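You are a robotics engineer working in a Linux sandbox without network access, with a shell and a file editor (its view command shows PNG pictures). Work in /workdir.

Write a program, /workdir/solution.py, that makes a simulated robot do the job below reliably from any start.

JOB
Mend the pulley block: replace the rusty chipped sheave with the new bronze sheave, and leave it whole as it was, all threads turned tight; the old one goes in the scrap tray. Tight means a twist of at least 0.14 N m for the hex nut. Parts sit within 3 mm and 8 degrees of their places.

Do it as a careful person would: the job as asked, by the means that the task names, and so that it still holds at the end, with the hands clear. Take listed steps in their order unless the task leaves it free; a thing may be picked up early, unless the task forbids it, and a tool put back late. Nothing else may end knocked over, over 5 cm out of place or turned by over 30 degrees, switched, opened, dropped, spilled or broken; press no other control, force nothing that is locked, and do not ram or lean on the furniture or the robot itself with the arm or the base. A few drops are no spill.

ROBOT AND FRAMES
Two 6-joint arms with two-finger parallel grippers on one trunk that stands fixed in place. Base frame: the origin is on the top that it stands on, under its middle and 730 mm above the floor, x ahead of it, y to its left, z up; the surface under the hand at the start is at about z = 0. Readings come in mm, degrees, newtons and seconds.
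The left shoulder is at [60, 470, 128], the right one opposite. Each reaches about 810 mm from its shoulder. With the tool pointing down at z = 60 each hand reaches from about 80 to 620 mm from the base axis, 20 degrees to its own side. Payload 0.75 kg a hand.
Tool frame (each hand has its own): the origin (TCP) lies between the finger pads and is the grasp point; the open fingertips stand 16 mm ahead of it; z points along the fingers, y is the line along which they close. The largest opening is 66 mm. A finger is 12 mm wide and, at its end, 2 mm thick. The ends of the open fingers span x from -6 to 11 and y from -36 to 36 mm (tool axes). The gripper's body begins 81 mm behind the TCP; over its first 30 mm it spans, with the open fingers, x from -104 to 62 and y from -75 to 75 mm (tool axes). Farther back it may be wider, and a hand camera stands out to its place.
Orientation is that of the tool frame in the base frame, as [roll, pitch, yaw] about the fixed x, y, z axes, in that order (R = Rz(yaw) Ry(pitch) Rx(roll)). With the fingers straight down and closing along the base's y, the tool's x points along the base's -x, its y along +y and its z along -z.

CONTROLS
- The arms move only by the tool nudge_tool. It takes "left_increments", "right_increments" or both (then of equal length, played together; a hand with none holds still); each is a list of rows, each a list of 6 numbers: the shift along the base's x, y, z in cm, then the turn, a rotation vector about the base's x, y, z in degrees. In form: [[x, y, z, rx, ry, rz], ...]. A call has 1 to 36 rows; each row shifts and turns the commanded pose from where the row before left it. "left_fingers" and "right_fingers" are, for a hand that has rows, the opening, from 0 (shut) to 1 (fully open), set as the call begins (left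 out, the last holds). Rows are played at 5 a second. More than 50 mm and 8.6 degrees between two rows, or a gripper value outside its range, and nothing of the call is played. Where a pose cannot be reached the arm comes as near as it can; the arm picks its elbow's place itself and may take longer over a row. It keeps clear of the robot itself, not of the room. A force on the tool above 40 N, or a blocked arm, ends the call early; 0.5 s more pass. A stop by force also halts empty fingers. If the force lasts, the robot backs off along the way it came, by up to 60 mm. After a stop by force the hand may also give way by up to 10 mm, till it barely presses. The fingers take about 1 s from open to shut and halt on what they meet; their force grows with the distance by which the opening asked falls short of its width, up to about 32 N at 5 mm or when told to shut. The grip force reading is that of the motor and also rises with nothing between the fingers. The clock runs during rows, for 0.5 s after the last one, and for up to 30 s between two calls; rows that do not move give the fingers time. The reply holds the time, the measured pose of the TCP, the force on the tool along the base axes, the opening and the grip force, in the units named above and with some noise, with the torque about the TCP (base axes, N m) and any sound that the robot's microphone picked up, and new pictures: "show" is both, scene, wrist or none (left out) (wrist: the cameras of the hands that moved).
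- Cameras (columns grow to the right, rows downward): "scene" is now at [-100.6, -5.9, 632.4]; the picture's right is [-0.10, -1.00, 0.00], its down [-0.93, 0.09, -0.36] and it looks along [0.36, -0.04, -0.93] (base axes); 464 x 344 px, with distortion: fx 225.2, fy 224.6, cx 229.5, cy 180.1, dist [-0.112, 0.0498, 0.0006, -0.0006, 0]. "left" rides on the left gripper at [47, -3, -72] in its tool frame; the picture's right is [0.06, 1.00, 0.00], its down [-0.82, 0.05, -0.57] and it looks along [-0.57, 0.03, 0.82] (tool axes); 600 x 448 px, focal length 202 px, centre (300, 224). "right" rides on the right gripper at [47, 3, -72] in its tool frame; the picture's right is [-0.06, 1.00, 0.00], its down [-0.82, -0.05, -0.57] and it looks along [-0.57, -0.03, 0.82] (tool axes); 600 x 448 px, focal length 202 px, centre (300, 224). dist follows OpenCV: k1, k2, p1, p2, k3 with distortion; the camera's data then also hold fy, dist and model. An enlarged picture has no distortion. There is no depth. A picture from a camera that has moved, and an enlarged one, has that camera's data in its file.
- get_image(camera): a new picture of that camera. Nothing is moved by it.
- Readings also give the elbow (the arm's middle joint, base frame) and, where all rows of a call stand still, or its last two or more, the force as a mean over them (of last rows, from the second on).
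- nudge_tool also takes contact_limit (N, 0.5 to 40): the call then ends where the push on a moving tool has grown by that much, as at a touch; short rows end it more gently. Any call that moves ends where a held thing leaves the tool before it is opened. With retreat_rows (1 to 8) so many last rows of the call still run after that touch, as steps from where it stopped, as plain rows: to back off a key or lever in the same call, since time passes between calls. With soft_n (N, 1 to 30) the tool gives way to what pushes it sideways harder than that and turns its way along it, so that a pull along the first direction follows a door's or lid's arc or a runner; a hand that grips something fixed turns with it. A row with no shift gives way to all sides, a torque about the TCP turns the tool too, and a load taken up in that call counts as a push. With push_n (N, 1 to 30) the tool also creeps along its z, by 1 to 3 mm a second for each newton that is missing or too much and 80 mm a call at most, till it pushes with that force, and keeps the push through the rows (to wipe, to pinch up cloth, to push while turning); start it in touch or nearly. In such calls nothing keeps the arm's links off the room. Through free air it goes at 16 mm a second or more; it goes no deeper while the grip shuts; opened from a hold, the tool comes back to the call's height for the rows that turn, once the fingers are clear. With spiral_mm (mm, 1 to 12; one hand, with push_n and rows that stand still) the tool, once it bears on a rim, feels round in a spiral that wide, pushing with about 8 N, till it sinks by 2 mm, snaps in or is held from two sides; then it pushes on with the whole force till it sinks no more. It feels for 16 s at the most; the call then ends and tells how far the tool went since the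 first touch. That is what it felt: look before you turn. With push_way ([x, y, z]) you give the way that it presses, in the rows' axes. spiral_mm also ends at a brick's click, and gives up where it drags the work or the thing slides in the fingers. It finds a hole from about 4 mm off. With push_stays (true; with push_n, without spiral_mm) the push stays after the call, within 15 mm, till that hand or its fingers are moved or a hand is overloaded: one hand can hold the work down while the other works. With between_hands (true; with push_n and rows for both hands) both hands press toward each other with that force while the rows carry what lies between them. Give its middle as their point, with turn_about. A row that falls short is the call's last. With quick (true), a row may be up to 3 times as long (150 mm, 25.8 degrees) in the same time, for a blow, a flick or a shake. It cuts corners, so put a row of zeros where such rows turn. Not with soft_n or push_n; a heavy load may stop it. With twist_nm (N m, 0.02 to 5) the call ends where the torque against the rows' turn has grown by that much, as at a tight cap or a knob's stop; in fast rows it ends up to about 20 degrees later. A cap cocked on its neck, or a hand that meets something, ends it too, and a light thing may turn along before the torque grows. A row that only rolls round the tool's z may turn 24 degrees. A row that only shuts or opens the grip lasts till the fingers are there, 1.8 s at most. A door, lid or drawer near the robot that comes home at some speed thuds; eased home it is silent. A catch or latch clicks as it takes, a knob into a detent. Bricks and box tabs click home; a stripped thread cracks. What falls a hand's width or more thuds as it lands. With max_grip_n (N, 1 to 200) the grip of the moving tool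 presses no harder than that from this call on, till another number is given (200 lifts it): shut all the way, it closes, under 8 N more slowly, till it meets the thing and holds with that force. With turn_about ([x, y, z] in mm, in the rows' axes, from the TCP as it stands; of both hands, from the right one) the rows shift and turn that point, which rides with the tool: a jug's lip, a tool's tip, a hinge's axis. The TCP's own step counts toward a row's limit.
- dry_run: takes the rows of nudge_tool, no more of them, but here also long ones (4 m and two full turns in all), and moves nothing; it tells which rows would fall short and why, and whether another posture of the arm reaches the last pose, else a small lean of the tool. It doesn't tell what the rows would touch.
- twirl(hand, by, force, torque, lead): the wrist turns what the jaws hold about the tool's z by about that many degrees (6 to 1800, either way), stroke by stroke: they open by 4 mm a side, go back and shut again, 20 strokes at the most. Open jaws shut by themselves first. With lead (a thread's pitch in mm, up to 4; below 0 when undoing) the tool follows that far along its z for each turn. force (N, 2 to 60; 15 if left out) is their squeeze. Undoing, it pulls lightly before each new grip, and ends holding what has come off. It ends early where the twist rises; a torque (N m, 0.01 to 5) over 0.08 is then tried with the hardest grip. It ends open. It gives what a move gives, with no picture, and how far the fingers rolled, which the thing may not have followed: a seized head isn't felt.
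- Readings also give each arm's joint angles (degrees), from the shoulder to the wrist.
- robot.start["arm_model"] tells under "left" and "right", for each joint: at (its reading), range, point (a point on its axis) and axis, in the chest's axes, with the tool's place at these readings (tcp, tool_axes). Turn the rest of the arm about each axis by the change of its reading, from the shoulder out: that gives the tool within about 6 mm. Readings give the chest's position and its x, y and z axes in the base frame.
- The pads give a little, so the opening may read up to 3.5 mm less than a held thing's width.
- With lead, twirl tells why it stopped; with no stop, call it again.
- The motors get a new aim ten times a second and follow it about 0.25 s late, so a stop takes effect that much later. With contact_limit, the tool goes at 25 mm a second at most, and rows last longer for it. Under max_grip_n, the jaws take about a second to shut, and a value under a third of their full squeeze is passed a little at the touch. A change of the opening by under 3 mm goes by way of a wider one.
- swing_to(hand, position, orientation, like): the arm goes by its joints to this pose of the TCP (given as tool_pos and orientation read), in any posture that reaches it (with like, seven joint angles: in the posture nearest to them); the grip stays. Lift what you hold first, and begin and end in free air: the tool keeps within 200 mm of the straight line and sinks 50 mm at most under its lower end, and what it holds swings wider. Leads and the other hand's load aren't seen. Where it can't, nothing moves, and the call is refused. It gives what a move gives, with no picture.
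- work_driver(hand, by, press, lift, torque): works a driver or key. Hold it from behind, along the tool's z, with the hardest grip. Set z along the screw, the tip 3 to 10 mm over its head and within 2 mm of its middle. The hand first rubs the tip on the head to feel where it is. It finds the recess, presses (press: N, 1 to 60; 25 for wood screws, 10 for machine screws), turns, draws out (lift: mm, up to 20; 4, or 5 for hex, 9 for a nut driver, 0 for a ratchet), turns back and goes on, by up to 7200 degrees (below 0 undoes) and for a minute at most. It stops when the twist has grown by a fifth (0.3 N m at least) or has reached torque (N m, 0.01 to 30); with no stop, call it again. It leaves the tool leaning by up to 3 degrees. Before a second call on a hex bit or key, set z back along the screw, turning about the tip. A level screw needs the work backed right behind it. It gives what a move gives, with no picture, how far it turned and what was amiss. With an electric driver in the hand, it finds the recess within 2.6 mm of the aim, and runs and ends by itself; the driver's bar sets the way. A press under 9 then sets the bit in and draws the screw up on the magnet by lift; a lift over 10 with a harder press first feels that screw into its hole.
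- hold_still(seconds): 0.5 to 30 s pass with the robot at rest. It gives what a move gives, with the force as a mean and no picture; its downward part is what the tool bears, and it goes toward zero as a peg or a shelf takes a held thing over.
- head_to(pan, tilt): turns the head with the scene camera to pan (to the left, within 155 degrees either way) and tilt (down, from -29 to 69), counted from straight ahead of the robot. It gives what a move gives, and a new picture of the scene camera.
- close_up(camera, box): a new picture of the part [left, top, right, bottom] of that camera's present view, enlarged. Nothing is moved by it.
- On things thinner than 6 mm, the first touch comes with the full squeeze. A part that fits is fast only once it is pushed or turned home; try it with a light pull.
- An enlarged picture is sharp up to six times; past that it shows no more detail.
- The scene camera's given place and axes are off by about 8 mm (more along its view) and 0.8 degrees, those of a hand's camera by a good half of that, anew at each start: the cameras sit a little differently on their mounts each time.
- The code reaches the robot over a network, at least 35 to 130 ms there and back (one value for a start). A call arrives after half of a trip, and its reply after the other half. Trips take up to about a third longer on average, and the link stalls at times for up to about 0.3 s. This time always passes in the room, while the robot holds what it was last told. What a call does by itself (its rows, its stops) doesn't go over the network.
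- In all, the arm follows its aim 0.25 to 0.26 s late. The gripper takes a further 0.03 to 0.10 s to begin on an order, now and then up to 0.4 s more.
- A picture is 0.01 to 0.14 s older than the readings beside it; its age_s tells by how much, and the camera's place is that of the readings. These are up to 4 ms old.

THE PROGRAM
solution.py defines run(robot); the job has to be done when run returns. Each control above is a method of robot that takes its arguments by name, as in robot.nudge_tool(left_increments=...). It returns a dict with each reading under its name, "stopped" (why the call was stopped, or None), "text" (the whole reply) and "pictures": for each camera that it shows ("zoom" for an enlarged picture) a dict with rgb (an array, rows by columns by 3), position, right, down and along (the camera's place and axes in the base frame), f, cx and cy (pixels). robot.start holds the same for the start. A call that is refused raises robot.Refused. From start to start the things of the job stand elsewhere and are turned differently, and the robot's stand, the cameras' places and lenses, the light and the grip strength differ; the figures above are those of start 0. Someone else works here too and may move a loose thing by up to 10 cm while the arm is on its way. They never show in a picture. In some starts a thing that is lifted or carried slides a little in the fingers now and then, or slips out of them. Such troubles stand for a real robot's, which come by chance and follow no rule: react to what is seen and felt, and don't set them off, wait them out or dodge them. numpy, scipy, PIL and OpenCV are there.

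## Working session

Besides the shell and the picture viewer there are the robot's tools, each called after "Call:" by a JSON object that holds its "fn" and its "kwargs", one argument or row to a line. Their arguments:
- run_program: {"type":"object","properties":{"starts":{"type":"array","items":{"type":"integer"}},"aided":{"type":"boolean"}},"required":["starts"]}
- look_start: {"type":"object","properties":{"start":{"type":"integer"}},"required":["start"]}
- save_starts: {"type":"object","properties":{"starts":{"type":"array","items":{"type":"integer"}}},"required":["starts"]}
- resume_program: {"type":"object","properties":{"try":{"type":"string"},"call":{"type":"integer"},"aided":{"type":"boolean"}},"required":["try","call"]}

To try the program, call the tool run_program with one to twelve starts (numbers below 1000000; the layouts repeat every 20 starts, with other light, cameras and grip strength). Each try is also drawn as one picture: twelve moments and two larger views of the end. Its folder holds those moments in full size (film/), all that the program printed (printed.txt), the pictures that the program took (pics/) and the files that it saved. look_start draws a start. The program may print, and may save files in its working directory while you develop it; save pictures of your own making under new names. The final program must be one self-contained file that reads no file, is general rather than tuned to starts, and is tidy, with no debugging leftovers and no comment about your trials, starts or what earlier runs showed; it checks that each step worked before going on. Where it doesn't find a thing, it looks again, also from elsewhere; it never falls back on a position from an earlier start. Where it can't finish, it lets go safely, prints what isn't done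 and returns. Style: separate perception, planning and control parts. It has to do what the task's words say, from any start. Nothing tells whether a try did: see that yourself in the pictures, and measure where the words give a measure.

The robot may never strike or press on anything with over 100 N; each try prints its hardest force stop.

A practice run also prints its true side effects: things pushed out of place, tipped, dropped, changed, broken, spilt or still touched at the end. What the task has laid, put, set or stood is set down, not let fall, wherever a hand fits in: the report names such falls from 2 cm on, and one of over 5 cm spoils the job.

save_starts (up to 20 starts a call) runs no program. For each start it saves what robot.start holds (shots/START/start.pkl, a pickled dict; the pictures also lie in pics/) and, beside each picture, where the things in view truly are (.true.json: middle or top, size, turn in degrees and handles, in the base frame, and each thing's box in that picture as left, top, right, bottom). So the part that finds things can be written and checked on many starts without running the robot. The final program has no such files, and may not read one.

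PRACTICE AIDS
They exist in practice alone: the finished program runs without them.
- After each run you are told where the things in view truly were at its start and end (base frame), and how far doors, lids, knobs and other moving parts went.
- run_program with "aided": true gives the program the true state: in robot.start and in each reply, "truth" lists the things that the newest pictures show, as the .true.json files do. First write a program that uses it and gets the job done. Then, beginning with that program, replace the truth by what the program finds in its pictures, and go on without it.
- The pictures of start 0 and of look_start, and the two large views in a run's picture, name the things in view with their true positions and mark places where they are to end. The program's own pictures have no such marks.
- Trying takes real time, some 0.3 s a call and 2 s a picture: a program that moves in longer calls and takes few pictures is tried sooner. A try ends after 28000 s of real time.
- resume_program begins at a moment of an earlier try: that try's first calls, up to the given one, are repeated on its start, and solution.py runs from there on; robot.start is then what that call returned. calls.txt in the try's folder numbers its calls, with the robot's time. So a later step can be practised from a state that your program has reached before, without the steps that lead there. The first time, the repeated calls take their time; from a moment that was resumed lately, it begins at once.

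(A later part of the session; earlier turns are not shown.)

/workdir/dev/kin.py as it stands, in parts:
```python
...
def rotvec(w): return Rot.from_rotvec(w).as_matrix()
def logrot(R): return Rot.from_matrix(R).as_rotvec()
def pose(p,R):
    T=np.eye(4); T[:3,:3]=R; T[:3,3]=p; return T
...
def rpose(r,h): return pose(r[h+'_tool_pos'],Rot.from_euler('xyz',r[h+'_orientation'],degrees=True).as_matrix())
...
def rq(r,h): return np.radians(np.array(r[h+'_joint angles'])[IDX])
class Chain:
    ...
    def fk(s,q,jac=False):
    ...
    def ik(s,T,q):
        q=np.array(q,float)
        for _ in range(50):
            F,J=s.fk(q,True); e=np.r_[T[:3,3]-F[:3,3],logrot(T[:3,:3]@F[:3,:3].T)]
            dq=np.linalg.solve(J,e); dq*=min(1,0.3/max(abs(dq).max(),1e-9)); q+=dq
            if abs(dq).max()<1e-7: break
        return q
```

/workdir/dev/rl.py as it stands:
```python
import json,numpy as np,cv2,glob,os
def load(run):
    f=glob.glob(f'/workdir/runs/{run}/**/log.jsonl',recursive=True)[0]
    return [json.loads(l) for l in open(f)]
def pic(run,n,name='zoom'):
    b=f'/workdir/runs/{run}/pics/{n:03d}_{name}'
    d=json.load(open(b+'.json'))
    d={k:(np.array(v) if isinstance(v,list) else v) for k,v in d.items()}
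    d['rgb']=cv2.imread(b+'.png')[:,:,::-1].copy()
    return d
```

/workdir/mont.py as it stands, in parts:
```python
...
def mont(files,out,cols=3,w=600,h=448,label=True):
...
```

```bash
cd /workdir/dev && cat > an3.py <<'E'
from rl import *; from kin import *
import sys
np.set_printoptions(precision=2,suppress=True,linewidth=250)
L=load(sys.argv[1]); st=L[0]['r']
h='right'
C=Chain(st,h); cmd=rpose(st,h); j=None; D={}
for e in L:
    if e['call']=='note': j=e['kw']['j']; D[j]=[]
    if e['call']=='nudge_tool' and h+'_increments' in e['kw']:
        for row in e['kw'][h+'_increments']:
            cmd=pose(cmd[:3,3]+np.array(row[:3])*10,rotvec(np.radians(row[3:]))@cmd[:3,:3])
        r=e['r']; q=rq(r,h); T=rpose(r,h); F,J=C.fk(q,True); qm=C.ik(T,q); qc=C.ik(cmd,q)
        if j is None: q0=qc; continue
        D[j].append((np.degrees(qc-q0),np.degrees(qm-q0),len(e['kw'][h+'_increments']),r[h+'_wrist_force']))
for j in range(6):
    print(j,'cmd',np.array([d[0][j] for d in D[j]])); print(j,'got',np.array([d[1][j] for d in D[j]])); print('  others',D[j][0][1],D[j][-1][1])
for d in D[9]: print(d[2],d[0][[0,1,2,4]],'cmd-q',(d[0]-d[1]),d[3])
E
python3 an3.py $(ls ../runs | tail -1)
```

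```text
0 cmd [ 0.12  0.24  0.36  0.48  0.6   0.72  0.84  0.72  0.6   0.48  0.36  0.24  0.12 -0.   -0.12 -0.24 -0.36 -0.48 -0.6  -0.72 -0.84 -0.72 -0.6  -0.48 -0.36 -0.24 -0.12 -0.  ]
0 got [ 0.23  0.54  0.54  0.77  0.78  0.86  0.86  0.87  0.88  0.88  0.69  0.58  0.53  0.37  0.2   0.14  0.03  0.   -0.04 -0.33 -0.41 -0.44 -0.44 -0.44 -0.41 -0.2  -0.04  0.11]
  others [ 0.23 -0.49  1.35 -0.13 -0.23  0.36] [ 0.11 -0.21  0.87 -0.21 -0.32  0.35]
1 cmd [ 0.25  0.5   0.75  1.    1.25  1.5   1.75  1.5   1.25  1.    0.75  0.5   0.25 -0.   -0.25 -0.5  -0.75 -1.   -1.25 -1.5  -1.75 -1.5  -1.25 -1.   -0.75 -0.5  -0.25 -0.  ]
1 got [-0.21 -0.26  0.09  0.23  0.31  0.77  0.95  0.94  0.98  1.    0.97  0.98  0.98  0.93  0.93  0.84  0.86  0.24  0.12 -0.21 -0.54 -0.59 -0.58 -0.64 -0.6  -0.67 -0.62 -0.63]
  others [ 0.18 -0.21  0.87 -0.21 -0.32  0.43] [ 0.29 -0.63  0.99 -0.49 -0.52  0.6 ]
2 cmd [ 0.25  0.5   0.75  1.    1.25  1.5   1.75  1.5   1.25  1.    0.75  0.5   0.25  0.   -0.25 -0.5  -0.75 -1.   -1.25 -1.5  -1.75 -1.5  -1.25 -1.   -0.75 -0.5  -0.25  0.  ]
2 got [ 1.18  1.46  1.97  2.    2.2   2.36  2.46  2.52  2.34  1.8   1.69  1.6   1.16  0.92  0.89  0.54  0.07  0.16 -0.04 -0.1  -0.39 -0.46 -0.4  -0.26 -0.04  0.16  0.4   0.72]
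  others [ 0.3  -0.63  1.18 -0.28 -0.48  0.66] [ 0.3  -0.24  0.72 -0.27 -0.63  0.55]
3 cmd [ 0.25  0.5   0.75  1.    1.25  1.5   1.75  1.5   1.25  1.    0.75  0.5   0.25  0.   -0.25 -0.5  -0.75 -1.   -1.25 -1.5  -1.75 -1.5  -1.25 -1.   -0.75 -0.5  -0.25  0.  ]
3 got [-0.32  0.14  0.09  0.55  0.55  1.04  1.04  1.04  1.04  0.53  0.53  0.02  0.02 -0.15 -0.66 -0.66 -0.66 -1.17 -1.38 -1.89 -1.89 -1.89 -1.89 -1.49 -1.49 -1.03 -1.03 -0.54]
  others [ 0.3  -0.22  0.74 -0.32 -0.58  0.57] [ 0.3  -0.14  0.9  -0.54 -0.26  0.41]
4 cmd [ 0.25  0.5   0.75  1.    1.25  1.5   1.75  1.5   1.25  1.    0.75  0.5   0.25  0.   -0.25 -0.5  -0.75 -1.   -1.25 -1.5  -1.75 -1.5  -1.25 -1.   -0.75 -0.5  -0.25 -0.  ]
4 got [-0.26 -0.28  0.43  0.43  0.78  0.78  1.24  1.23  1.05  1.06  0.59  0.47  0.06 -0.01 -0.45 -0.45 -0.97 -1.11 -1.54 -1.57 -2.06 -2.01 -2.02 -1.74 -1.52 -1.44 -1.09 -0.81]
  others [ 0.31 -0.15  0.92 -0.54 -0.26  0.43] [ 0.31 -0.09  0.97 -0.51 -0.81  0.42]
5 cmd [ 0.25  0.5   0.75  1.    1.25  1.5   1.75  1.5   1.25  1.    0.75  0.5   0.25 -0.   -0.25 -0.5  -0.75 -1.   -1.25 -1.5  -1.75 -1.5  -1.25 -1.   -0.75 -0.5  -0.25  0.  ]
5 got [ 0.41  0.67  0.97  1.28  1.34  1.59  1.76  1.86  1.86  1.34  1.32  0.93  0.83  0.41  0.41 -0.03 -0.12 -0.52 -0.41 -0.8  -1.16 -1.16 -0.75 -0.74 -0.43 -0.42 -0.23  0.07]
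  others [ 0.3  -0.11  1.01 -0.51 -0.84  0.41] [ 0.31 -0.08  0.87 -0.31 -0.27  0.07]
2 [-0.33 -0.5  -1.1   1.6 ] cmd-q [-0.26 -0.39 -1.27  0.19  0.37 -0.19] [-3.8, -5.2, -3.9]
2 [-0. -0.  0. -0.] cmd-q [-0.03  0.05 -0.17  0.3  -0.17  0.02] [3.1, 4.5, 3.3]
2 [ 0.56 -0.27 -1.32  1.59] cmd-q [-0.13 -0.2  -1.17  0.29  0.27 -0.08] [-3.0, -6.4, -3.4]
3 [-0. -0.  0. -0.] cmd-q [-0.39  0.1  -0.35  0.24  0.04 -0.44] [2.6, 5.5, 4.2]
2 [-0.86  0.17  1.16 -1.33] cmd-q [-0.35  0.29 -0.2   0.18  0.01 -0.29] [1.7, 3.9, 2.6]
2 [-0. -0.  0. -0.] cmd-q [-0.23  0.03 -1.4   0.24  0.58 -0.18] [-4.6, -7.2, -3.3]
4 [-4.45 -9.   14.36 -5.36] cmd-q [-0.49 -1.13 -0.31  0.25  0.03 -0.46] [5.4, 9.8, 0.4]
13 [ 0. -0.  0. -0.] cmd-q [-0.22  0.77 -1.42  0.24  0.44 -0.17] [-5.6, -10.3, -2.9]
2 [ 0.58 -1.43  2.87 -1.45] cmd-q [-0.21 -0.65 -0.44  0.29 -0.01 -0.18] [5.3, 8.7, 1.1]
2 [ 0. -0.  0. -0.] cmd-q [-0.41  0.81 -1.37  0.19  0.43 -0.45] [-6.3, -10.4, -3.2]
3 [ 0.55  6.09 -8.98  2.89] cmd-q [-0.29  1.04 -1.92  0.24  0.67 -0.23] [-6.2, -11.7, -3.3]
8 [ 0. -0.  0. -0.] cmd-q [-0.4  -1.18 -0.57  0.24  0.15 -0.44] [6.2, 11.6, 1.5]
2 [-1.23  0.08 -0.57  0.49] cmd-q [-0.4  -1.12 -1.07  0.24  0.46 -0.44] [1.2, 1.2, -2.6]
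2 [-0. -0.  0.  0.] cmd-q [-0.13 -0.95 -1.    0.25  0.34 -0.08] [7.5, 10.8, 1.1]
3 [-1.52 -1.69  7.17 -5.49] cmd-q [-0.2  -0.77 -0.76  0.24  0.03 -0.26] [6.8, 10.6, 0.6]
8 [-0. -0.  0. -0.] cmd-q [-0.1   0.85 -1.58  0.24  0.52 -0.05] [-7.1, -10.7, -3.2]
3 [ 3.41  1.74  5.19 -6.93] cmd-q [-0.15  0.8  -0.74  0.37  0.35 -0.17] [1.9, 2.6, 3.8]
3 [-0. -0.  0. -0.] cmd-q [-0.31 -0.81 -1.65  0.29  0.77 -0.37] [-1.6, -2.4, -5.2]
3 [ 2.49  3.6  -7.69  4.09] cmd-q [ 0.04  0.77 -1.89  0.32  0.95  0.09] [-5.9, -10.5, -3.4]
8 [-0.  0. -0.  0.] cmd-q [-0.37 -1.36 -0.41  0.29  0.08 -0.42] [6.5, 11.0, 0.5]
2 [-1.08 -0.9   1.71 -0.81] cmd-q [-0.36 -1.22 -0.59  0.27  0.21 -0.41] [6.6, 11.4, 1.7]
2 [-0. -0.  0.  0.] cmd-q [-0.1  -0.31 -1.57  0.27  0.64  0.05] [-2.7, -5.3, -4.5]
4 [-6.   -2.18 -3.79  5.97] cmd-q [-0.43 -1.26 -1.22  0.18  0.37 -0.33] [-1.0, -1.3, -5.5]
13 [-0. -0. -0.  0.] cmd-q [-0.18  0.82 -0.68  0.34  0.28 -0.14] [1.7, 2.0, 3.5]
2 [-0.6   1.64 -2.87  1.23] cmd-q [-0.46  1.   -1.72  0.28  0.65 -0.41] [-6.4, -10.3, -2.9]
2 [-0. -0. -0.  0.] cmd-q [-0.19 -0.68 -0.32  0.25 -0.01 -0.14] [5.5, 8.5, 1.7]
4 [ -0.59   9.79 -22.55  12.76] cmd-q [-0.64  1.01 -1.99  0.24  0.77 -0.54] [-8.1, -12.0, -5.1]
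14 [-0.  0. -0.  0.] cmd-q [-0.03 -1.31 -0.43  0.3   0.06 -0.09] [6.9, 10.9, 1.6]
4 [-3.7   8.36 -5.64 -2.72] cmd-q [-0.26  0.73 -1.58  0.26  0.29 -0.23] [-7.0, -9.4, -0.6]
4 [-0. -0. -0.  0.] cmd-q [-0.2  -1.44 -0.36  0.27  0.56 -0.16] [7.3, 10.2, 0.4]
4 [-6.6  -6.04  5.93  0.11] cmd-q [-0.12 -1.18 -0.22  0.21  0.31 -0.16] [7.4, 9.8, 0.2]
13 [-0. -0.  0.  0.] cmd-q [-0.05  0.86 -1.43  0.3   0.28  0.09] [-5.9, -10.4, -3.1]
4 [-0.08  8.56 -5.93 -2.63] cmd-q [-0.04  0.99 -1.43  0.23 -0.12  0.  ] [-6.2, -11.2, -2.0]
4 [-0. -0.  0.  0.] cmd-q [-0.06 -1.36 -0.36  0.27  0.48  0.09] [5.8, 11.5, -0.1]
2 [-0.13 -1.43  0.6   0.83] cmd-q [-0.13 -1.35 -0.19  0.31  0.44 -0.09] [5.7, 10.1, 0.8]
4 [-0. -0. -0.  0.] cmd-q [ 0.03 -0.01 -0.73  0.29 -0.13  0.07] [-0.8, -2.5, -0.2]
4 [ 6.88  2.28  1.13 -3.41] cmd-q [ 0.2   0.99 -0.42  0.39 -0.19  0.21] [2.2, 3.3, 4.6]
4 [-0.  0. -0.  0.] cmd-q [-0.37 -1.13 -1.41  0.32  0.41 -0.43] [-0.1, 0.6, -5.1]
2 [-0.39  1.24 -0.3  -0.94] cmd-q [-0.28  0.14 -1.38  0.33 -0.08 -0.25] [-3.5, -6.2, -1.4]
3 [-0. -0. -0.  0.] cmd-q [-0.22 -1.1  -1.    0.35  0.33 -0.19] [1.1, -0.6, -3.9]
```

```bash
cd /workdir/dev && python3 - <<'E'
import cv2,numpy as np
a=cv2.imread('../runs/002_start14/pics/004_zoom.png')[30:250,30:300]
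a=cv2.resize(a,None,fx=4,fy=4,interpolation=cv2.INTER_CUBIC)
b=cv2.imread('../runs/003_start1/pics/015_zoom.png')[40:440,230:460]
b=cv2.resize(b,None,fx=2.2,fy=2.2,interpolation=cv2.INTER_CUBIC)
cv2.imwrite('../v/m.png',np.hstack([a,b]))
E
```

```text
(no output)
```

View /workdir/v/m.png

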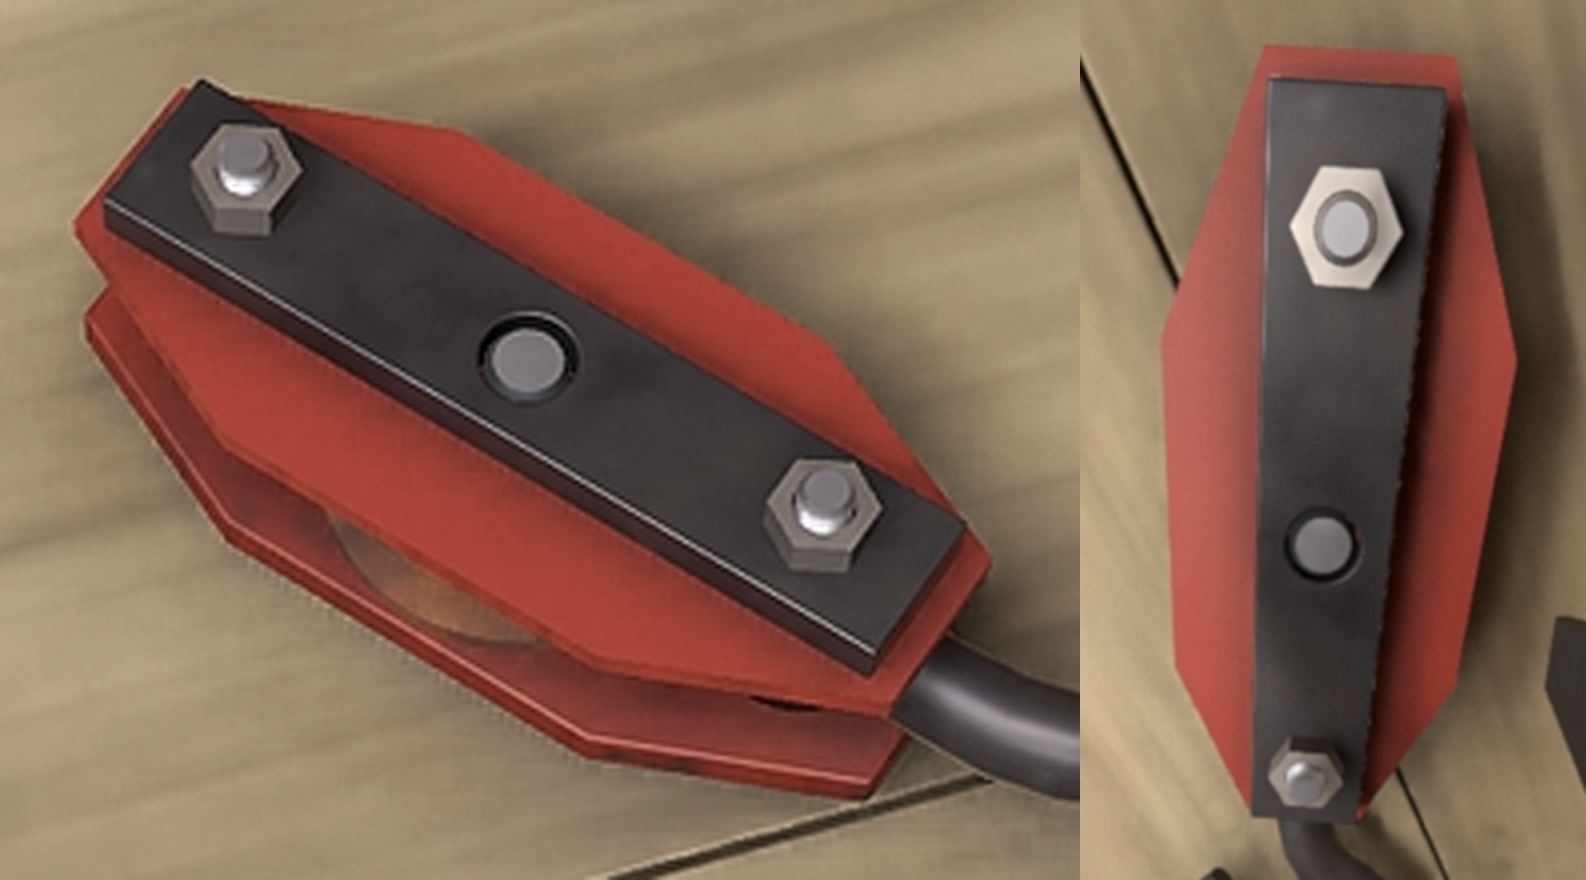

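```bash
cd /workdir/dev && cat > fit0.py <<'E'
import numpy as np, cv2
from kin import *
def inv(T): return np.linalg.inv(T)
def app(T,P): return P@T[:3,:3].T+T[:3,3]
def rz(a): return Rot.from_euler('z',a,degrees=True).as_matrix()
class View:
    def __init__(s,p):
        s.rgb=p['rgb'].astype(np.float32); s.f=p['f']; s.c=np.array([p['cx'],p['cy']])-0.5
        s.cam=pose(p['position'],Rot.from_matrix(np.array([p['right'],p['down'],p['along']]).T).as_matrix())
        s.ch={}
    def px(s,Pc): return Pc[...,:2]/Pc[...,2:]*s.f+s.c
    def chan(s,n):
        if n not in s.ch:
            w={'red':[1,-1.15,0],'grey':[.33,.34,.33]}[n]
            s.ch[n]=cv2.GaussianBlur(s.rgb@np.float32(w),(0,0),1.0)
        return s.ch[n]
def seg(a,b,step=2.,trim=1.5,n=None):
    a=np.array(a,float);b=np.array(b,float);L=np.linalg.norm(b-a);t=(b-a)/L
    u=np.linspace(trim,L-trim,n or max(2,int(L/step)))
    return a+u[:,None]*t,np.tile(t,(len(u),1))
def circ(c,r,n=24):
    a=np.arange(n)*2*np.pi/n
    return np.array(c)+r*np.c_[np.cos(a),np.sin(a),0*a],np.c_[-np.sin(a),np.cos(a),0*a]
def search(v,X,P,Tn,ch,pol,rng):
    """X: object->camera. edges run anticlockwise seen from above; normal = outward"""
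    u=v.px(app(X,P)); t=v.px(app(X,P+Tn*.1))-u; t/=np.linalg.norm(t,axis=1)[:,None]; n=np.c_[-t[:,1],t[:,0]]
    k=np.arange(-rng-1,rng+1.01,0.5)
    g=u[:,None]+k[None,:,None]*n[:,None]
    pr=cv2.remap(v.chan(ch),g[...,0].astype(np.float32),g[...,1].astype(np.float32),cv2.INTER_LINEAR,borderValue=np.nan)
    d=(pr[:,:-2]-pr[:,2:]); d=np.abs(d) if pol==0 else d*pol
    ok=np.isfinite(d).all(1); d=np.nan_to_num(d)
    i=np.argmax(d[:,1:-1],1)+1; r=np.arange(len(u)); a,b,c=d[r,i-1],d[r,i],d[r,i+1]
    off=k[i+1]+0.5*0.5*(a-c)/np.minimum(a-2*b+c,-1e-6)
    ok&=(b>=a)&(b>=c)&(b>5)
    return u+off[:,None]*n,n,ok
E
cat > ba1.py <<'E'
from rl import *; from fit0 import *
from scipy.optimize import least_squares
from scipy.sparse import lil_matrix
import pickle,sys
np.set_printoptions(precision=2,suppress=True,linewidth=200)
names=['e','m','zc','sl','sw','zp','rp','zs','rs','W','sx','z0']
D0=np.array([13.5,30,35,62,11.5,41,3.8,51,2.6,29,46,0.5])
def model(D,eye):
    e,m,zc,sl,sw,zp,rp,zs,rs,W,sx,z0=D; out=[]
    oc=[(66,-e),(66,e),(m,W),(-m,W),(-66,e),(-66,-e),(-m,-W),(m,-W)]
    for poly,za,zb,pol in ((oc,z0,zc,1),([(sl,-sw),(sl,sw),(-sl,sw),(-sl,-sw)],zc,40.5,-1)):
        for i in range(len(poly)):
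            a=np.array(poly[i]);b=np.array(poly[(i+1)%len(poly)]);n=np.array([b[1]-a[1],a[0]-b[0]])
            z=za if (eye[:2]-a)@n>0 else zb
            out.append((*seg([*a,z],[*b,z],n=10 if abs(a[0]-b[0])<1 else 20),'red',pol))
    out.append((*circ([0,0,zp],rp),'grey',1))
    for s in(-1,1): out.append((*circ([s*sx,0,zs],rs,12),'grey',0))
    return out
def delta(x): return pose(x[:3],rotvec(x[3:]/100))
def coarse(v,X):
    m=(v.chan('red')>35).astype(np.uint8); n,l,st,c=cv2.connectedComponentsWithStats(m)
    m=np.isin(l,[i for i in range(1,n) if st[i,4]>300])
    D=D0; e,mm=D[:2]; oc=np.array([(66,-e),(66,e),(mm,29),(-mm,29),(-66,e),(-66,-e),(-mm,-29),(mm,-29)]); sp=np.array([(62,-11.5),(62,11.5),(-62,11.5),(-62,-11.5)])
    t=np.zeros(np.array(m.shape)+300,np.float32)
    for poly,zs,val in((oc,(0,35),1),(sp,(35,40.5),-1)):
        q=v.px(app(X,np.vstack([np.c_[poly,np.full(len(poly),z)] for z in zs])))+150
        cv2.fillConvexPoly(t,cv2.convexHull(q.astype(np.int32)),val)
    r=cv2.matchTemplate(t,m.astype(np.float32),cv2.TM_CCORR); y,x=np.unravel_index(r.argmax(),r.shape)
    X=X.copy(); X[:2,3]+=np.array([150-x,150-y])/v.f*X[2,3]; return X
def meas(v,X,D,rng):
    eye=inv(X)[:3,3]; M=model(D,eye); R=[search(v,X,*m,rng if m[2]=='red' else min(rng,3)) for m in M]
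    return eye,[np.concatenate([r[k] for r in R]) for k in range(3)]
def res(v,X,D,eye,ms):
    P=np.vstack([m[0] for m in model(D,eye)]); return (((v.px(app(X,P))-ms[0])*ms[1]).sum(1))[ms[2]]
def fit(v,X,D,rs=(20,12,8,5,3,3)):
    for rng in rs:
        eye,ms=meas(v,X,D,rng)
        x=least_squares(lambda x:np.r_[res(v,X@delta(x),D,eye,ms),x*0.1],np.zeros(6),loss='cauchy',f_scale=rng/5).x; X=X@delta(x)
    return X
def zooms(run):
    L=load(run); fs=sorted(int(os.path.basename(f)[:3]) for f in glob.glob(f'/workdir/runs/{run}/pics/*_zoom.png'))
    last=None;out=[]
    for e in L:
        if 'clock' in e['r']: last=e
        if e['call']=='close_up': out.append((e['kw']['camera'],last,pic(run,fs[len(out)])))
    return L,out
if __name__=='__main__':
    V=[]
    for run in ['003_start1','003_start9']:
        L,Z=zooms(run); T={t['name']:t for t in L[0]['r']['truth']}['upper cheek']; B=pose([*T['centre'][:2],0],rz(T['yaw']))
        for k,(c,e,p) in enumerate(Z):
            if k in range(10,14) or k>=23: continue
            v=View(p); X=fit(v,coarse(v,inv(v.cam)@B),D0); V.append([v,X,B,c,e,run])
    D=D0.copy()
    for it in range(3):
        MS=[meas(v[0],v[1],D,3) for v in V]; nd=len(D)
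        f=lambda x:np.concatenate([res(v[0],v[1]@delta(x[nd+6*i:nd+6*i+6]),D+x[:nd],*MS[i]) for i,v in enumerate(V)])
        S=lil_matrix((len(f(np.zeros(nd+6*len(V)))),nd+6*len(V))); o=0
        for i,m in enumerate(MS): n=m[1][2].sum(); S[o:o+n,:nd]=1; S[o:o+n,nd+6*i:nd+6*i+6]=1; o+=n
        r=least_squares(f,np.zeros(nd+6*len(V)),jac_sparsity=S,loss='cauchy',f_scale=.4,max_nfev=25); D=D+r.x[:nd]
        for i,v in enumerate(V): v[1]=fit(v[0],v[1]@delta(r.x[nd+6*i:nd+6*i+6]),D,(8,4,3,2))
        print(dict(zip(names,D.round(2).tolist())),np.median(abs(r.fun)))
    ims=[]
    for v,X,B,c,e,run in V:
        cam=B@inv(X); E=cam@inv(v.cam); eye,ms=meas(v,X,D,3); rr=res(v,X,D,eye,ms)
        s=''
        if c!='scene': tp=np.array(e['r'][c+'_tool_pos']); s=f"tcp err {app(E,tp)-tp} q {e['r'][c+'_joint angles']}"
        print(run,c,(abs(rr)<.7).sum(),'rot',np.degrees(logrot(E[:3,:3])),'cam',cam[:3,3]-v.cam[:3,3],s)
        im=v.rgb[:,:,::-1].astype(np.uint8).copy()
        for q in v.px(app(X,np.vstack([m[0] for m in model(D,eye)]))): cv2.circle(im,(int(q[0]*16),int(q[1]*16)),16,(0,255,0),-1,cv2.LINE_AA,4)
        ims.append(im)
    pickle.dump([(v.cam,X,B,c,e,run) for v,X,B,c,e,run in V],open('ba1.pkl','wb'))
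    sys.path.append('..'); from mont import mont; mont([ims[i] for i in (0,1,4,7,19,21)],'../v/m.png')
E
time python3 ba1.py
```

```text
{'e': 13.2, 'm': 30.24, 'zc': 34.81, 'sl': 62.11, 'sw': 11.53, 'zp': 40.95, 'rp': 4.0, 'zs': 50.99, 'rs': 2.76, 'W': 29.07, 'sx': 45.91, 'z0': 0.52} 0.321382324773676
{'e': 13.17, 'm': 30.23, 'zc': 34.74, 'sl': 62.15, 'sw': 11.58, 'zp': 40.93, 'rp': 4.27, 'zs': 50.98, 'rs': 3.04, 'W': 29.08, 'sx': 45.74, 'z0': 0.6} 0.29413984636633156
{'e': 13.14, 'm': 30.21, 'zc': 34.71, 'sl': 62.17, 'sw': 11.61, 'zp': 40.97, 'rp': 4.41, 'zs': 50.95, 'rs': 3.09, 'W': 29.08, 'sx': 45.8, 'z0': 0.68} 0.2883160853719701
003_start1 scene 149 rot [2.07 1.42 0.69] cam [  9.09 -18.8   25.02] 
003_start1 right 128 rot [0.65 2.91 5.83] cam [-4.59  0.44 11.15] tcp err [-6.    5.4   8.83] q [58.3, 39.5, 0.0, 54.6, -0.7, 86.0, 85.3]
003_start1 right 169 rot [3.24 2.99 5.85] cam [ 1.58 -8.3  10.07] tcp err [-4.98 -0.44  9.68] q [58.2, 39.8, 0.0, 54.1, 0.3, 86.2, 25.5]
003_start1 right 174 rot [3.13 2.93 6.  ] cam [-5.38 -2.25 11.46] tcp err [-4.08  1.68  8.87] q [58.4, 40.9, 0.0, 52.3, -1.0, 87.9, 145.4]
003_start1 right 158 rot [3.4  3.41 6.02] cam [-2.82 -0.23  9.94] tcp err [-2.63  1.42  8.89] q [58.4, 41.4, 0.0, 51.2, -0.9, 88.8, 175.1]
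003_start1 right 146 rot [1.14 2.05 5.59] cam [-4.76 -1.67 12.3 ] tcp err [-7.53  4.18 10.72] q [58.2, 41.3, 0.0, 53.6, -0.2, 86.2, 55.2]
003_start1 right 128 rot [1.06 1.32 5.21] cam [-5.83 -1.83 11.37] tcp err [-7.68  3.68 10.34] q [58.2, 41.2, 0.0, 57.8, -0.2, 81.7, 55.1]
003_start1 right 122 rot [2.75 4.79 6.34] cam [ 4.5  -8.03 13.25] tcp err [-2.09  0.39  9.75] q [62.7, 47.2, 0.0, 35.2, -0.2, 97.5, 59.6]
003_start1 right 139 rot [1.76 1.36 5.5 ] cam [-9.26 -3.96 12.32] tcp err [-11.08   2.58  11.29] q [58.7, 29.2, 0.0, 69.4, -0.2, 83.2, 55.6]
003_start1 right 167 rot [0.67 1.91 6.39] cam [-8.15  0.86 13.25] tcp err [-10.88   6.86  11.75] q [60.8, 36.4, 0.0, 44.9, -0.2, 98.6, 57.7]
003_start1 left 119 rot [-2.79  1.56  5.07] cam [-5.57  6.05  5.66] tcp err [-5.98  6.28  5.36] q [59.0, 44.9, 0.0, 44.6, 0.6, 90.1, 32.5]
003_start1 left 161 rot [-3.47  1.24  4.79] cam [-2.86  5.99  8.66] tcp err [-6.9   4.61  6.09] q [59.6, 45.2, 0.0, 44.7, -0.7, 90.3, 92.1]
003_start1 left 169 rot [-2.    1.77  5.34] cam [-5.18  7.9   5.1 ] tcp err [-3.01  5.78  6.61] q [59.1, 45.8, 0.0, 43.1, 1.2, 91.8, -27.9]
003_start1 left 163 rot [-1.39  3.97  5.33] cam [8.59 2.07 6.8 ] tcp err [-0.94 -0.61  6.3 ] q [59.7, 46.5, 0.0, 41.7, -1.2, 92.9, 152.4]
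003_start1 left 138 rot [-2.33  3.19  5.  ] cam [-0.48  5.55  8.02] tcp err [-3.2   6.02  6.46] q [59.3, 46.4, 0.0, 44.3, 0.6, 90.7, 32.2]
003_start1 left 120 rot [-2.1   2.86  5.35] cam [-1.47  4.46  8.24] tcp err [-3.6   5.59  6.8 ] q [59.3, 46.3, 0.0, 47.7, 0.6, 86.8, 32.1]
003_start1 left 132 rot [-0.4   2.42  6.33] cam [-5.31 -3.01 11.22] tcp err [-6.88  0.97  9.6 ] q [59.6, 33.2, 0.0, 63.0, 0.6, 85.4, 32.4]
003_start1 left 144 rot [-6.23  0.03  3.56] cam [-10.43  16.04  13.12] tcp err [-9.19 10.78 15.33] q [63.5, 56.9, 0.0, 15.8, 0.6, 106.8, 36.6]
003_start1 left 158 rot [-2.43  3.72  4.25] cam [2.54 6.82 9.62] tcp err [-1.16  6.56  7.73] q [61.8, 44.4, 0.0, 34.3, 0.6, 103.3, 35.0]
003_start9 scene 156 rot [-0.74  2.07  0.67] cam [15.77 -6.52 15.21] 
003_start9 right 142 rot [-1.1  -4.05  1.93] cam [-6.85 -4.32  2.45] tcp err [-2.34 -4.03  5.64] q [61.0, 24.0, 0.0, 81.2, 0.0, 75.0, 43.2]
003_start9 right 152 rot [-2.7  -1.87  1.65] cam [1.76 1.09 5.65] tcp err [ 2.81 -1.93  3.96] q [61.2, 24.3, 0.0, 80.7, 0.5, 75.3, -16.8]
003_start9 right 175 rot [-1.19 -1.92  1.93] cam [-0.6  -1.86  1.91] tcp err [ 2.9  -2.09  3.83] q [61.6, 24.7, 0.0, 80.2, -0.8, 75.6, 104.0]
003_start9 right 152 rot [-1.48 -0.48  1.68] cam [3.79 0.6  2.6 ] tcp err [ 5.8  -1.53  3.76] q [61.6, 25.1, 0.0, 79.4, -0.6, 77.0, 163.6]
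003_start9 right 131 rot [-0.03 -3.8   2.3 ] cam [-5.42 -8.39  2.14] tcp err [-1.32 -6.5   5.32] q [61.5, 25.1, 0.0, 80.5, -0.1, 74.9, 43.6]
003_start9 right 133 rot [-0.36 -4.53  2.28] cam [-7.08 -6.18  1.12] tcp err [-2.18 -4.65  4.93] q [61.5, 25.3, 0.0, 83.3, -0.2, 70.7, 43.7]
003_start9 right 139 rot [-1.44 -0.08  1.93] cam [ 5.37 -3.34  6.07] tcp err [ 5.05 -3.57  5.82] q [66.7, 27.1, 0.0, 70.8, -0.2, 82.0, 48.7]
003_start9 right 118 rot [-3.76 -0.43  1.3 ] cam [3.86 4.51 6.71] tcp err [4.19 0.82 6.44] q [62.2, 15.1, 0.0, 91.0, -0.1, 75.2, 44.4]
003_start9 right 142 rot [ 1.03 -3.52  1.78] cam [ -7.25 -16.71   3.07] tcp err [ -3.43 -13.94   6.32] q [64.4, 18.8, 0.0, 73.5, -0.1, 87.6, 46.4]
003_start9 left 143 rot [ 1.58 -1.54  0.31] cam [-2.69  1.94  0.63] tcp err [-0.89  4.14  2.45] q [67.1, 51.5, 0.0, 31.6, -0.6, 96.8, 85.1]
003_start9 left 179 rot [ 0.06 -0.34  0.2 ] cam [-0.04  5.63 -0.03] tcp err [0.21 5.74 0.08] q [67.2, 53.2, 0.0, 28.4, -1.2, 99.2, 145.1]
003_start9 left 179 rot [ 1.5  -0.01  0.23] cam [4.49 1.77 0.95] tcp err [4.61 3.85 0.26] q [66.7, 53.2, 0.0, 30.1, 0.8, 97.6, 25.3]
003_start9 left 166 rot [-0.31  0.84  0.12] cam [2.88 5.61 0.64] tcp err [1.74 5.2  0.62] q [67.3, 55.8, 0.0, 23.4, -1.3, 102.4, 175.2]
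003_start9 left 125 rot [ 2.45 -0.74  0.52] cam [ 1.2  -0.95  1.58] tcp err [2.16 2.6  2.13] q [66.9, 53.7, 0.0, 31.5, -0.1, 96.4, 55.6]
003_start9 left 118 rot [ 2.47 -1.23  0.61] cam [ 0.82 -0.71  0.76] tcp err [2.4  2.94 1.72] q [66.8, 53.7, 0.0, 35.6, -0.1, 92.1, 55.5]
003_start9 left 124 rot [ 2.44 -1.25  0.54] cam [-3.12 -0.92  2.28] tcp err [-1.52  2.64  3.24] q [67.9, 37.1, 0.0, 55.4, -0.1, 88.9, 56.5]
003_start9 left 154 rot [1.61 2.33 0.51] cam [10.42  0.66  3.47] tcp err [7.47 3.14 1.43] q [69.7, 55.8, 0.0, 17.3, -0.1, 106.6, 58.2]
003_start9 left 145 rot [ 3.02 -0.66  0.62] cam [-2.43 -5.69  4.18] tcp err [-1.57 -1.34  4.63] q [68.7, 42.0, 0.0, 37.2, -0.1, 102.2, 57.3]
real	0m52.931s
user	0m52.243s
sys	0m0.672s
```

View /workdir/v/m.png

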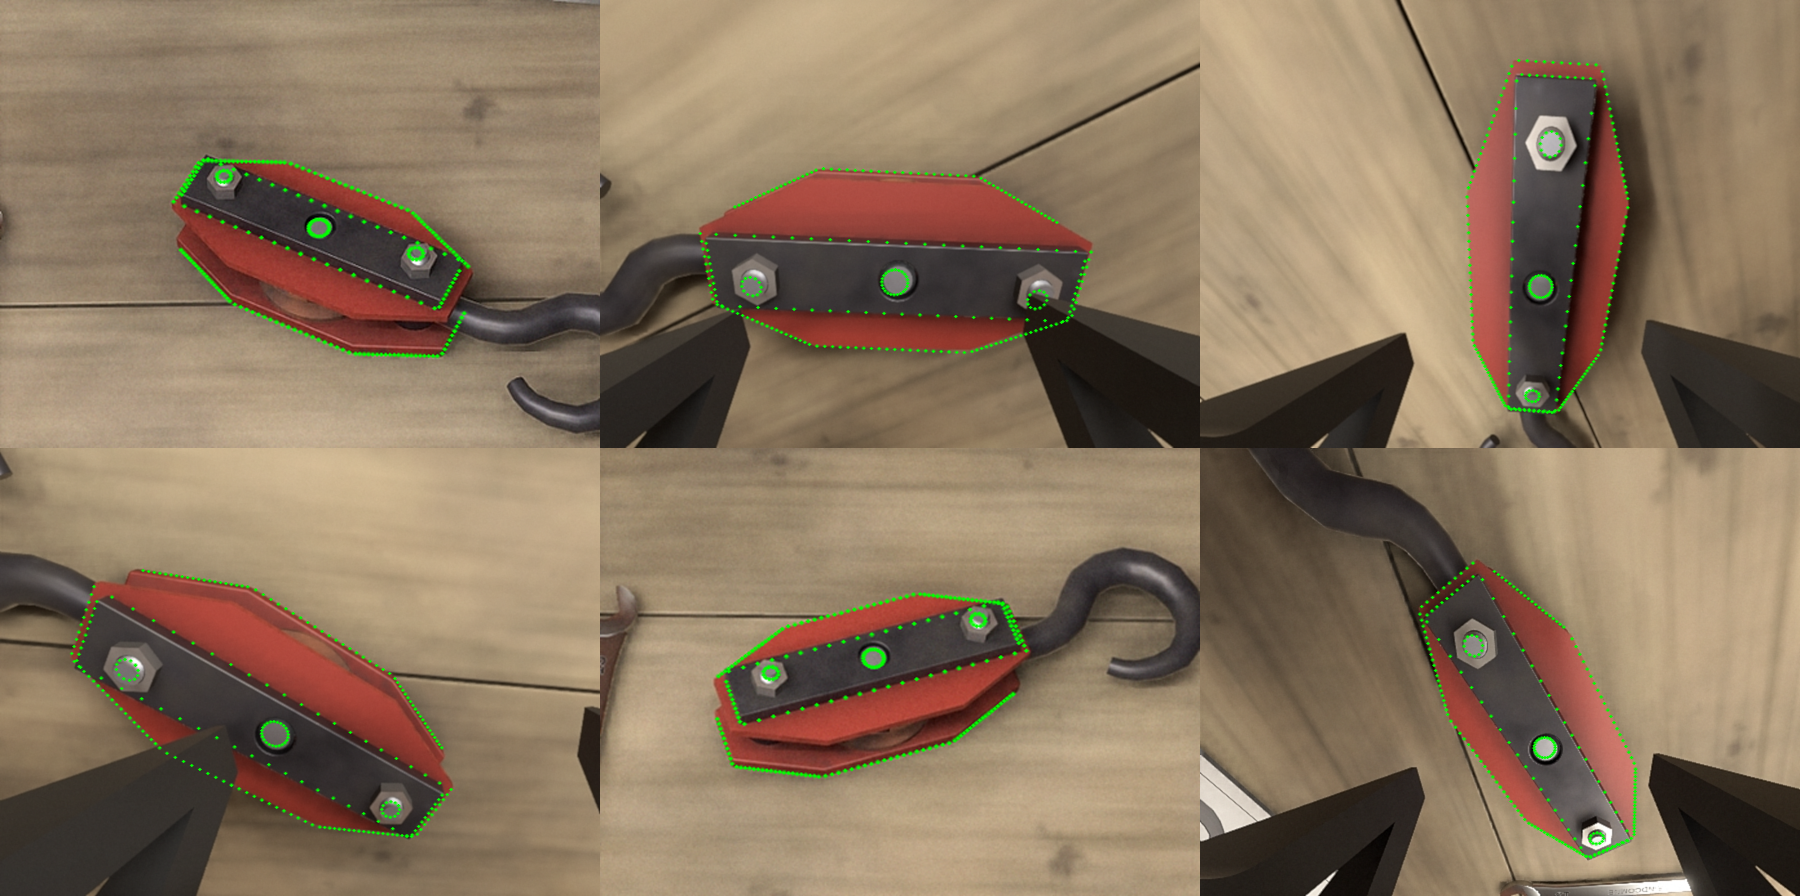

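```bash
cd /workdir/dev && cat > ba2.py <<'E'
from ba1 import *
import ba1
names=['e','m','zc','sl','sw','zp','rp','zs','rs','W','sx','z0','in0','zcs','a']
D0=np.array([13.1,30.2,34.7,62.1,11.6,41,4.4,51,3.1,29,46,0.5,0,34.7,66])
SD=np.array([3,3,3,3,3,3,3,3,3,1,1,3,1,3,.001])
def model(D,eye,off=(0,0,0)):
    e,m,zc,sl,sw,zp,rp,zs,rs,W,sx,z0,in0,zcs,A=D; out=[]
    O=pose([off[0],off[1],0],rz(off[2]))
    oc=[(A,-e),(A,e),(m,W),(-m,W),(-A,e),(-A,-e),(-m,-W),(m,-W)]
    for poly,za,zb,pol in ((oc,z0,zc,1),([(sl,-sw),(sl,sw),(-sl,sw),(-sl,-sw)],zcs,40.5,-1)):
        for i in range(len(poly)):
            a=np.array(poly[i]);b=np.array(poly[(i+1)%len(poly)]);n=np.array([b[1]-a[1],a[0]-b[0]]);n/=np.linalg.norm(n)
            near=(eye[:2]-np.round(a))@n>0
            z=za if near else zb
            if near and pol==1: a=a-in0*n;b=b-in0*n
            P,T=seg([*a,z],[*b,z],n=10 if abs(a[0]-b[0])<1 else 20)
            out.append((P if near and pol==1 else app(O,P),T,'red',pol))
    out.append((*circ([0,0,zp],rp),'grey',1))
    for s in(-1,1): out.append((*circ([s*sx,0,zs],rs,12),'grey',0))
    return out
V=[]; cams={}; runs=['003_start1','003_start9']
for run in runs:
    L,Z=zooms(run); T={t['name']:t for t in L[0]['r']['truth']}['upper cheek']; B=pose([*T['centre'][:2],0],rz(T['yaw']))
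    for k,(c,e,p) in enumerate(Z):
        if k in range(10,14) or k>=23: continue
        v=View(p); v.f0=v.f; V.append([v,None,B,c,e,run]); cams.setdefault((run,c),len(cams))
for v,o in zip(V,pickle.load(open('ba1.pkl','rb'))): v[1]=o[1]
nd=len(D0); ng=nd+3*len(runs)+len(cams); G=np.r_[D0,np.zeros(ng-nd)]; G0=G.copy(); SG=np.r_[SD,[1,1,1]*len(runs),[float(sys.argv[1])]*len(cams)]
def pts(i,G,X,eye):
    v=V[i]; k=runs.index(v[5]); v[0].f=v[0].f0*(1+G[nd+3*len(runs)+cams[v[5],v[3]]]/100)
    M=model(G[:nd],eye,G[nd+3*k:nd+3*k+3]); return M,v[0].px(app(X,np.vstack([m[0] for m in M])))
for rng in (6,5,4,3,3,3,2,2):
    H=np.zeros((ng+6*len(V),)*2); g=np.zeros(len(H)); RR=[]
    for i,v in enumerate(V):
        X=v[1]; eye=inv(X)[:3,3]; M,u=pts(i,G,X,eye); R=[search(v[0],X,*m,rng) for m in M]; q,n,ok=[np.concatenate([r[k] for r in R]) for k in range(3)]
        r=((u-q)*n).sum(1); w=ok/(1+(r/(rng/5))**2)/.3**2; RR.append(r[ok]); k=runs.index(v[5])
        idx=list(range(nd))+[nd+3*k+j for j in range(3)]+[nd+3*len(runs)+cams[v[5],v[3]]]
        P=np.vstack([m[0] for m in M])
        J2=[((v[0].px(app(X@delta(np.eye(6)[j]*1e-4),P))-u)*n).sum(1)/1e-4 for j in range(6)]
        J=[((pts(i,G+np.eye(ng)[j]*1e-4,X,eye)[1]-u)*n).sum(1)/1e-4 for j in idx]
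        J=np.array(J+J2).T; idx+=list(range(ng+6*i,ng+6*i+6))
        H[np.ix_(idx,idx)]+=J.T@(J*w[:,None]); g[idx]+=J.T@(w*r)
    H[range(ng),range(ng)]+=1/SG**2; g[:ng]+=(G-G0)/SG**2
    x=-np.linalg.solve(H+1e-3*np.eye(len(H)),g); G=G+x[:ng]
    for i,v in enumerate(V): v[1]=v[1]@delta(x[ng+6*i:ng+6*i+6])
    print(np.median(abs(np.concatenate(RR))))
print(dict(zip(names,G.round(2).tolist())),G[nd:])
ims=[]
for i,(v,X,B,c,e,run) in enumerate(V):
    cam=B@inv(X); E=cam@inv(v.cam); s=''
    if c!='scene': tp=np.array(e['r'][c+'_tool_pos']); s=f"tcp err {app(E,tp)-tp} q6 {e['r'][c+'_joint angles'][-1]}"
    print(run,c,(abs(RR[i])<.7).sum(),'rot',np.degrees(logrot(E[:3,:3])),'cam',cam[:3,3]-v.cam[:3,3],s)
    im=v.rgb[:,:,::-1].astype(np.uint8).copy()
    for q in pts(i,G,X,inv(X)[:3,3])[1]: cv2.circle(im,(int(q[0]*16),int(q[1]*16)),12,(0,255,0),-1,cv2.LINE_AA,4)
    ims.append(im)
pickle.dump([(v.cam,X,B,c,e,run) for v,X,B,c,e,run in V],open('ba2.pkl','wb'))
sys.path.append('..'); from mont import mont; mont([ims[i] for i in (0,1,4,7,19,21)],'../v/m.png')
E
time python3 ba2.py 2
```

```text
0.35831800103187295
0.30807143449780966
0.289695486426362
0.260114006698123
0.2420539706945347
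0.23905737698077403
0.20463663339614105
0.18602347373963787
{'e': 12.99, 'm': 29.94, 'zc': 33.49, 'sl': 61.92, 'sw': 11.96, 'zp': 40.75, 'rp': 4.92, 'zs': 50.66, 'rs': 3.29, 'W': 29.03, 'sx': 46.01, 'z0': 2.87, 'in0': 0.18, 'zcs': 39.7, 'a': 66.0} [ 0.06  0.13  0.01  0.04  0.02 -0.21  0.08  0.55  0.51 -0.83  0.58 -0.12]
003_start1 scene 139 rot [1.61 0.89 0.78] cam [ 11.92 -14.22   8.75] 
003_start1 right 194 rot [2.73 2.65 5.88] cam [-4.94 -5.88 11.09] tcp err [-6.15  1.75  8.21] q6 85.3
003_start1 right 207 rot [3.44 2.76 5.94] cam [ 0.91 -9.31  8.55] tcp err [-5.42 -1.12  8.41] q6 25.5
003_start1 right 205 rot [2.87 3.58 5.88] cam [-3.45 -1.18 10.08] tcp err [-3.03  2.38  7.71] q6 145.4
003_start1 right 200 rot [2.93 3.71 5.99] cam [-1.85  1.27  8.15] tcp err [-2.    2.32  7.57] q6 175.1
003_start1 right 189 rot [2.96 2.79 5.83] cam [-2.21 -7.51 10.41] tcp err [-6.06  0.8   8.39] q6 55.2
003_start1 right 170 rot [2.9  2.53 5.56] cam [-2.35 -7.18 10.24] tcp err [-5.87  0.87  8.41] q6 55.1
003_start1 right 135 rot [3.22 4.03 6.53] cam [  2.13 -10.56  11.82] tcp err [-3.53 -1.36  8.93] q6 59.6
003_start1 right 163 rot [3.13 2.62 5.69] cam [-3.72 -7.83 10.33] tcp err [-7.25  0.52  8.42] q6 55.6
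003_start1 right 212 rot [2.84 2.66 6.8 ] cam [-3.52 -9.27 10.47] tcp err [-7.4  -0.27  8.58] q6 57.7
003_start1 left 178 rot [-2.82  1.9   5.08] cam [-4.48  6.02  5.82] tcp err [-5.32  6.19  5.29] q6 32.5
003_start1 left 204 rot [-2.3   1.6   5.07] cam [-1.68  2.33  7.19] tcp err [-6.38  2.6   4.97] q6 92.1
003_start1 left 206 rot [-2.17  2.84  5.03] cam [-1.69  8.58  3.56] tcp err [-1.1   6.14  5.19] q6 -27.9
003_start1 left 165 rot [-0.97  2.49  4.92] cam [4.32 0.53 5.25] tcp err [-3.05 -1.46  4.8 ] q6 152.4
003_start1 left 122 rot [-1.45  4.17  5.21] cam [2.36 2.59 7.53] tcp err [-1.66  4.28  5.06] q6 32.2
003_start1 left 126 rot [-1.01  5.03  5.38] cam [4.48 1.78 8.23] tcp err [-0.57  4.18  5.04] q6 32.1
003_start1 left 120 rot [-0.8   5.99  5.43] cam [ 8.79 -0.38 11.54] tcp err [2.29 2.19 7.75] q6 32.4
003_start1 left 172 rot [-3.54  1.38  4.25] cam [-4.03  5.41 10.9 ] tcp err [-4.43  3.97 11.03] q6 36.6
003_start1 left 155 rot [-2.1   2.41  4.53] cam [-2.61  4.49  6.59] tcp err [-4.53  4.94  5.47] q6 35.0
003_start9 scene 182 rot [0.01 0.28 0.39] cam [  6.57 -13.62 -13.35] 
003_start9 right 182 rot [-1.86 -1.66  1.83] cam [ 0.27 -1.42  1.91] tcp err [ 1.94 -2.2   2.88] q6 43.2
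003_start9 right 204 rot [-1.98 -1.47  1.73] cam [ 3.01 -1.07  3.74] tcp err [ 3.49 -3.17  2.5 ] q6 -16.8
003_start9 right 206 rot [-1.73 -1.63  1.61] cam [ 0.12 -0.01  0.65] tcp err [ 3.09 -1.1   2.72] q6 104.0
003_start9 right 202 rot [-2.18 -0.78  1.7 ] cam [2.89 2.69 0.77] tcp err [ 5.28 -0.27  2.47] q6 163.6
003_start9 right 161 rot [-1.79 -1.78  1.8 ] cam [ 0.04 -1.9   1.98] tcp err [ 1.87 -2.62  3.09] q6 43.6
003_start9 right 141 rot [-1.61 -1.9   1.98] cam [-0.36 -1.86  1.47] tcp err [ 1.52 -2.18  2.69] q6 43.7
003_start9 right 113 rot [-2.53 -0.2   1.41] cam [5.54 0.84 3.27] tcp err [ 5.49 -1.16  2.92] q6 48.7
003_start9 right 118 rot [-2.41  3.04  2.13] cam [17.19 -0.16  6.03] tcp err [12.91 -1.63  3.27] q6 44.4
003_start9 right 189 rot [-1.25 -1.82  1.24] cam [ 0.35 -5.01  2.06] tcp err [ 2.31 -5.51  3.31] q6 46.4
003_start9 left 183 rot [1.09 0.54 0.22] cam [ 4.31  3.7  -1.05] tcp err [ 3.55  5.24 -1.11] q6 85.1
003_start9 left 203 rot [0.39 0.49 0.  ] cam [ 2.13  4.77 -1.87] tcp err [ 1.5   5.26 -1.61] q6 145.1
003_start9 left 209 rot [0.93 0.7  0.  ] cam [ 6.5   3.32 -0.56] tcp err [ 5.6   4.52 -1.44] q6 25.3
003_start9 left 203 rot [ 0.17  0.55 -0.06] cam [ 2.02  4.31 -1.41] tcp err [ 1.39  4.54 -1.12] q6 175.2
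003_start9 left 170 rot [1.29 0.63 0.22] cam [ 5.48  3.05 -0.49] tcp err [ 4.69  4.88 -1.06] q6 55.6
003_start9 left 144 rot [1.42 0.47 0.28] cam [ 5.28  2.77 -0.67] tcp err [ 4.69  4.81 -1.12] q6 55.5
003_start9 left 144 rot [0.92 0.62 0.11] cam [ 4.98  3.69 -1.01] tcp err [ 4.19  4.96 -1.58] q6 56.5
003_start9 left 150 rot [0.75 1.53 0.06] cam [ 8.58  4.61 -0.55] tcp err [ 6.64  5.61 -1.88] q6 58.2
003_start9 left 180 rot [1.01 0.77 0.06] cam [ 5.39  2.87 -0.48] tcp err [ 4.41  4.21 -1.18] q6 57.3
real	0m6.886s
user	0m6.652s
sys	0m0.404s
```

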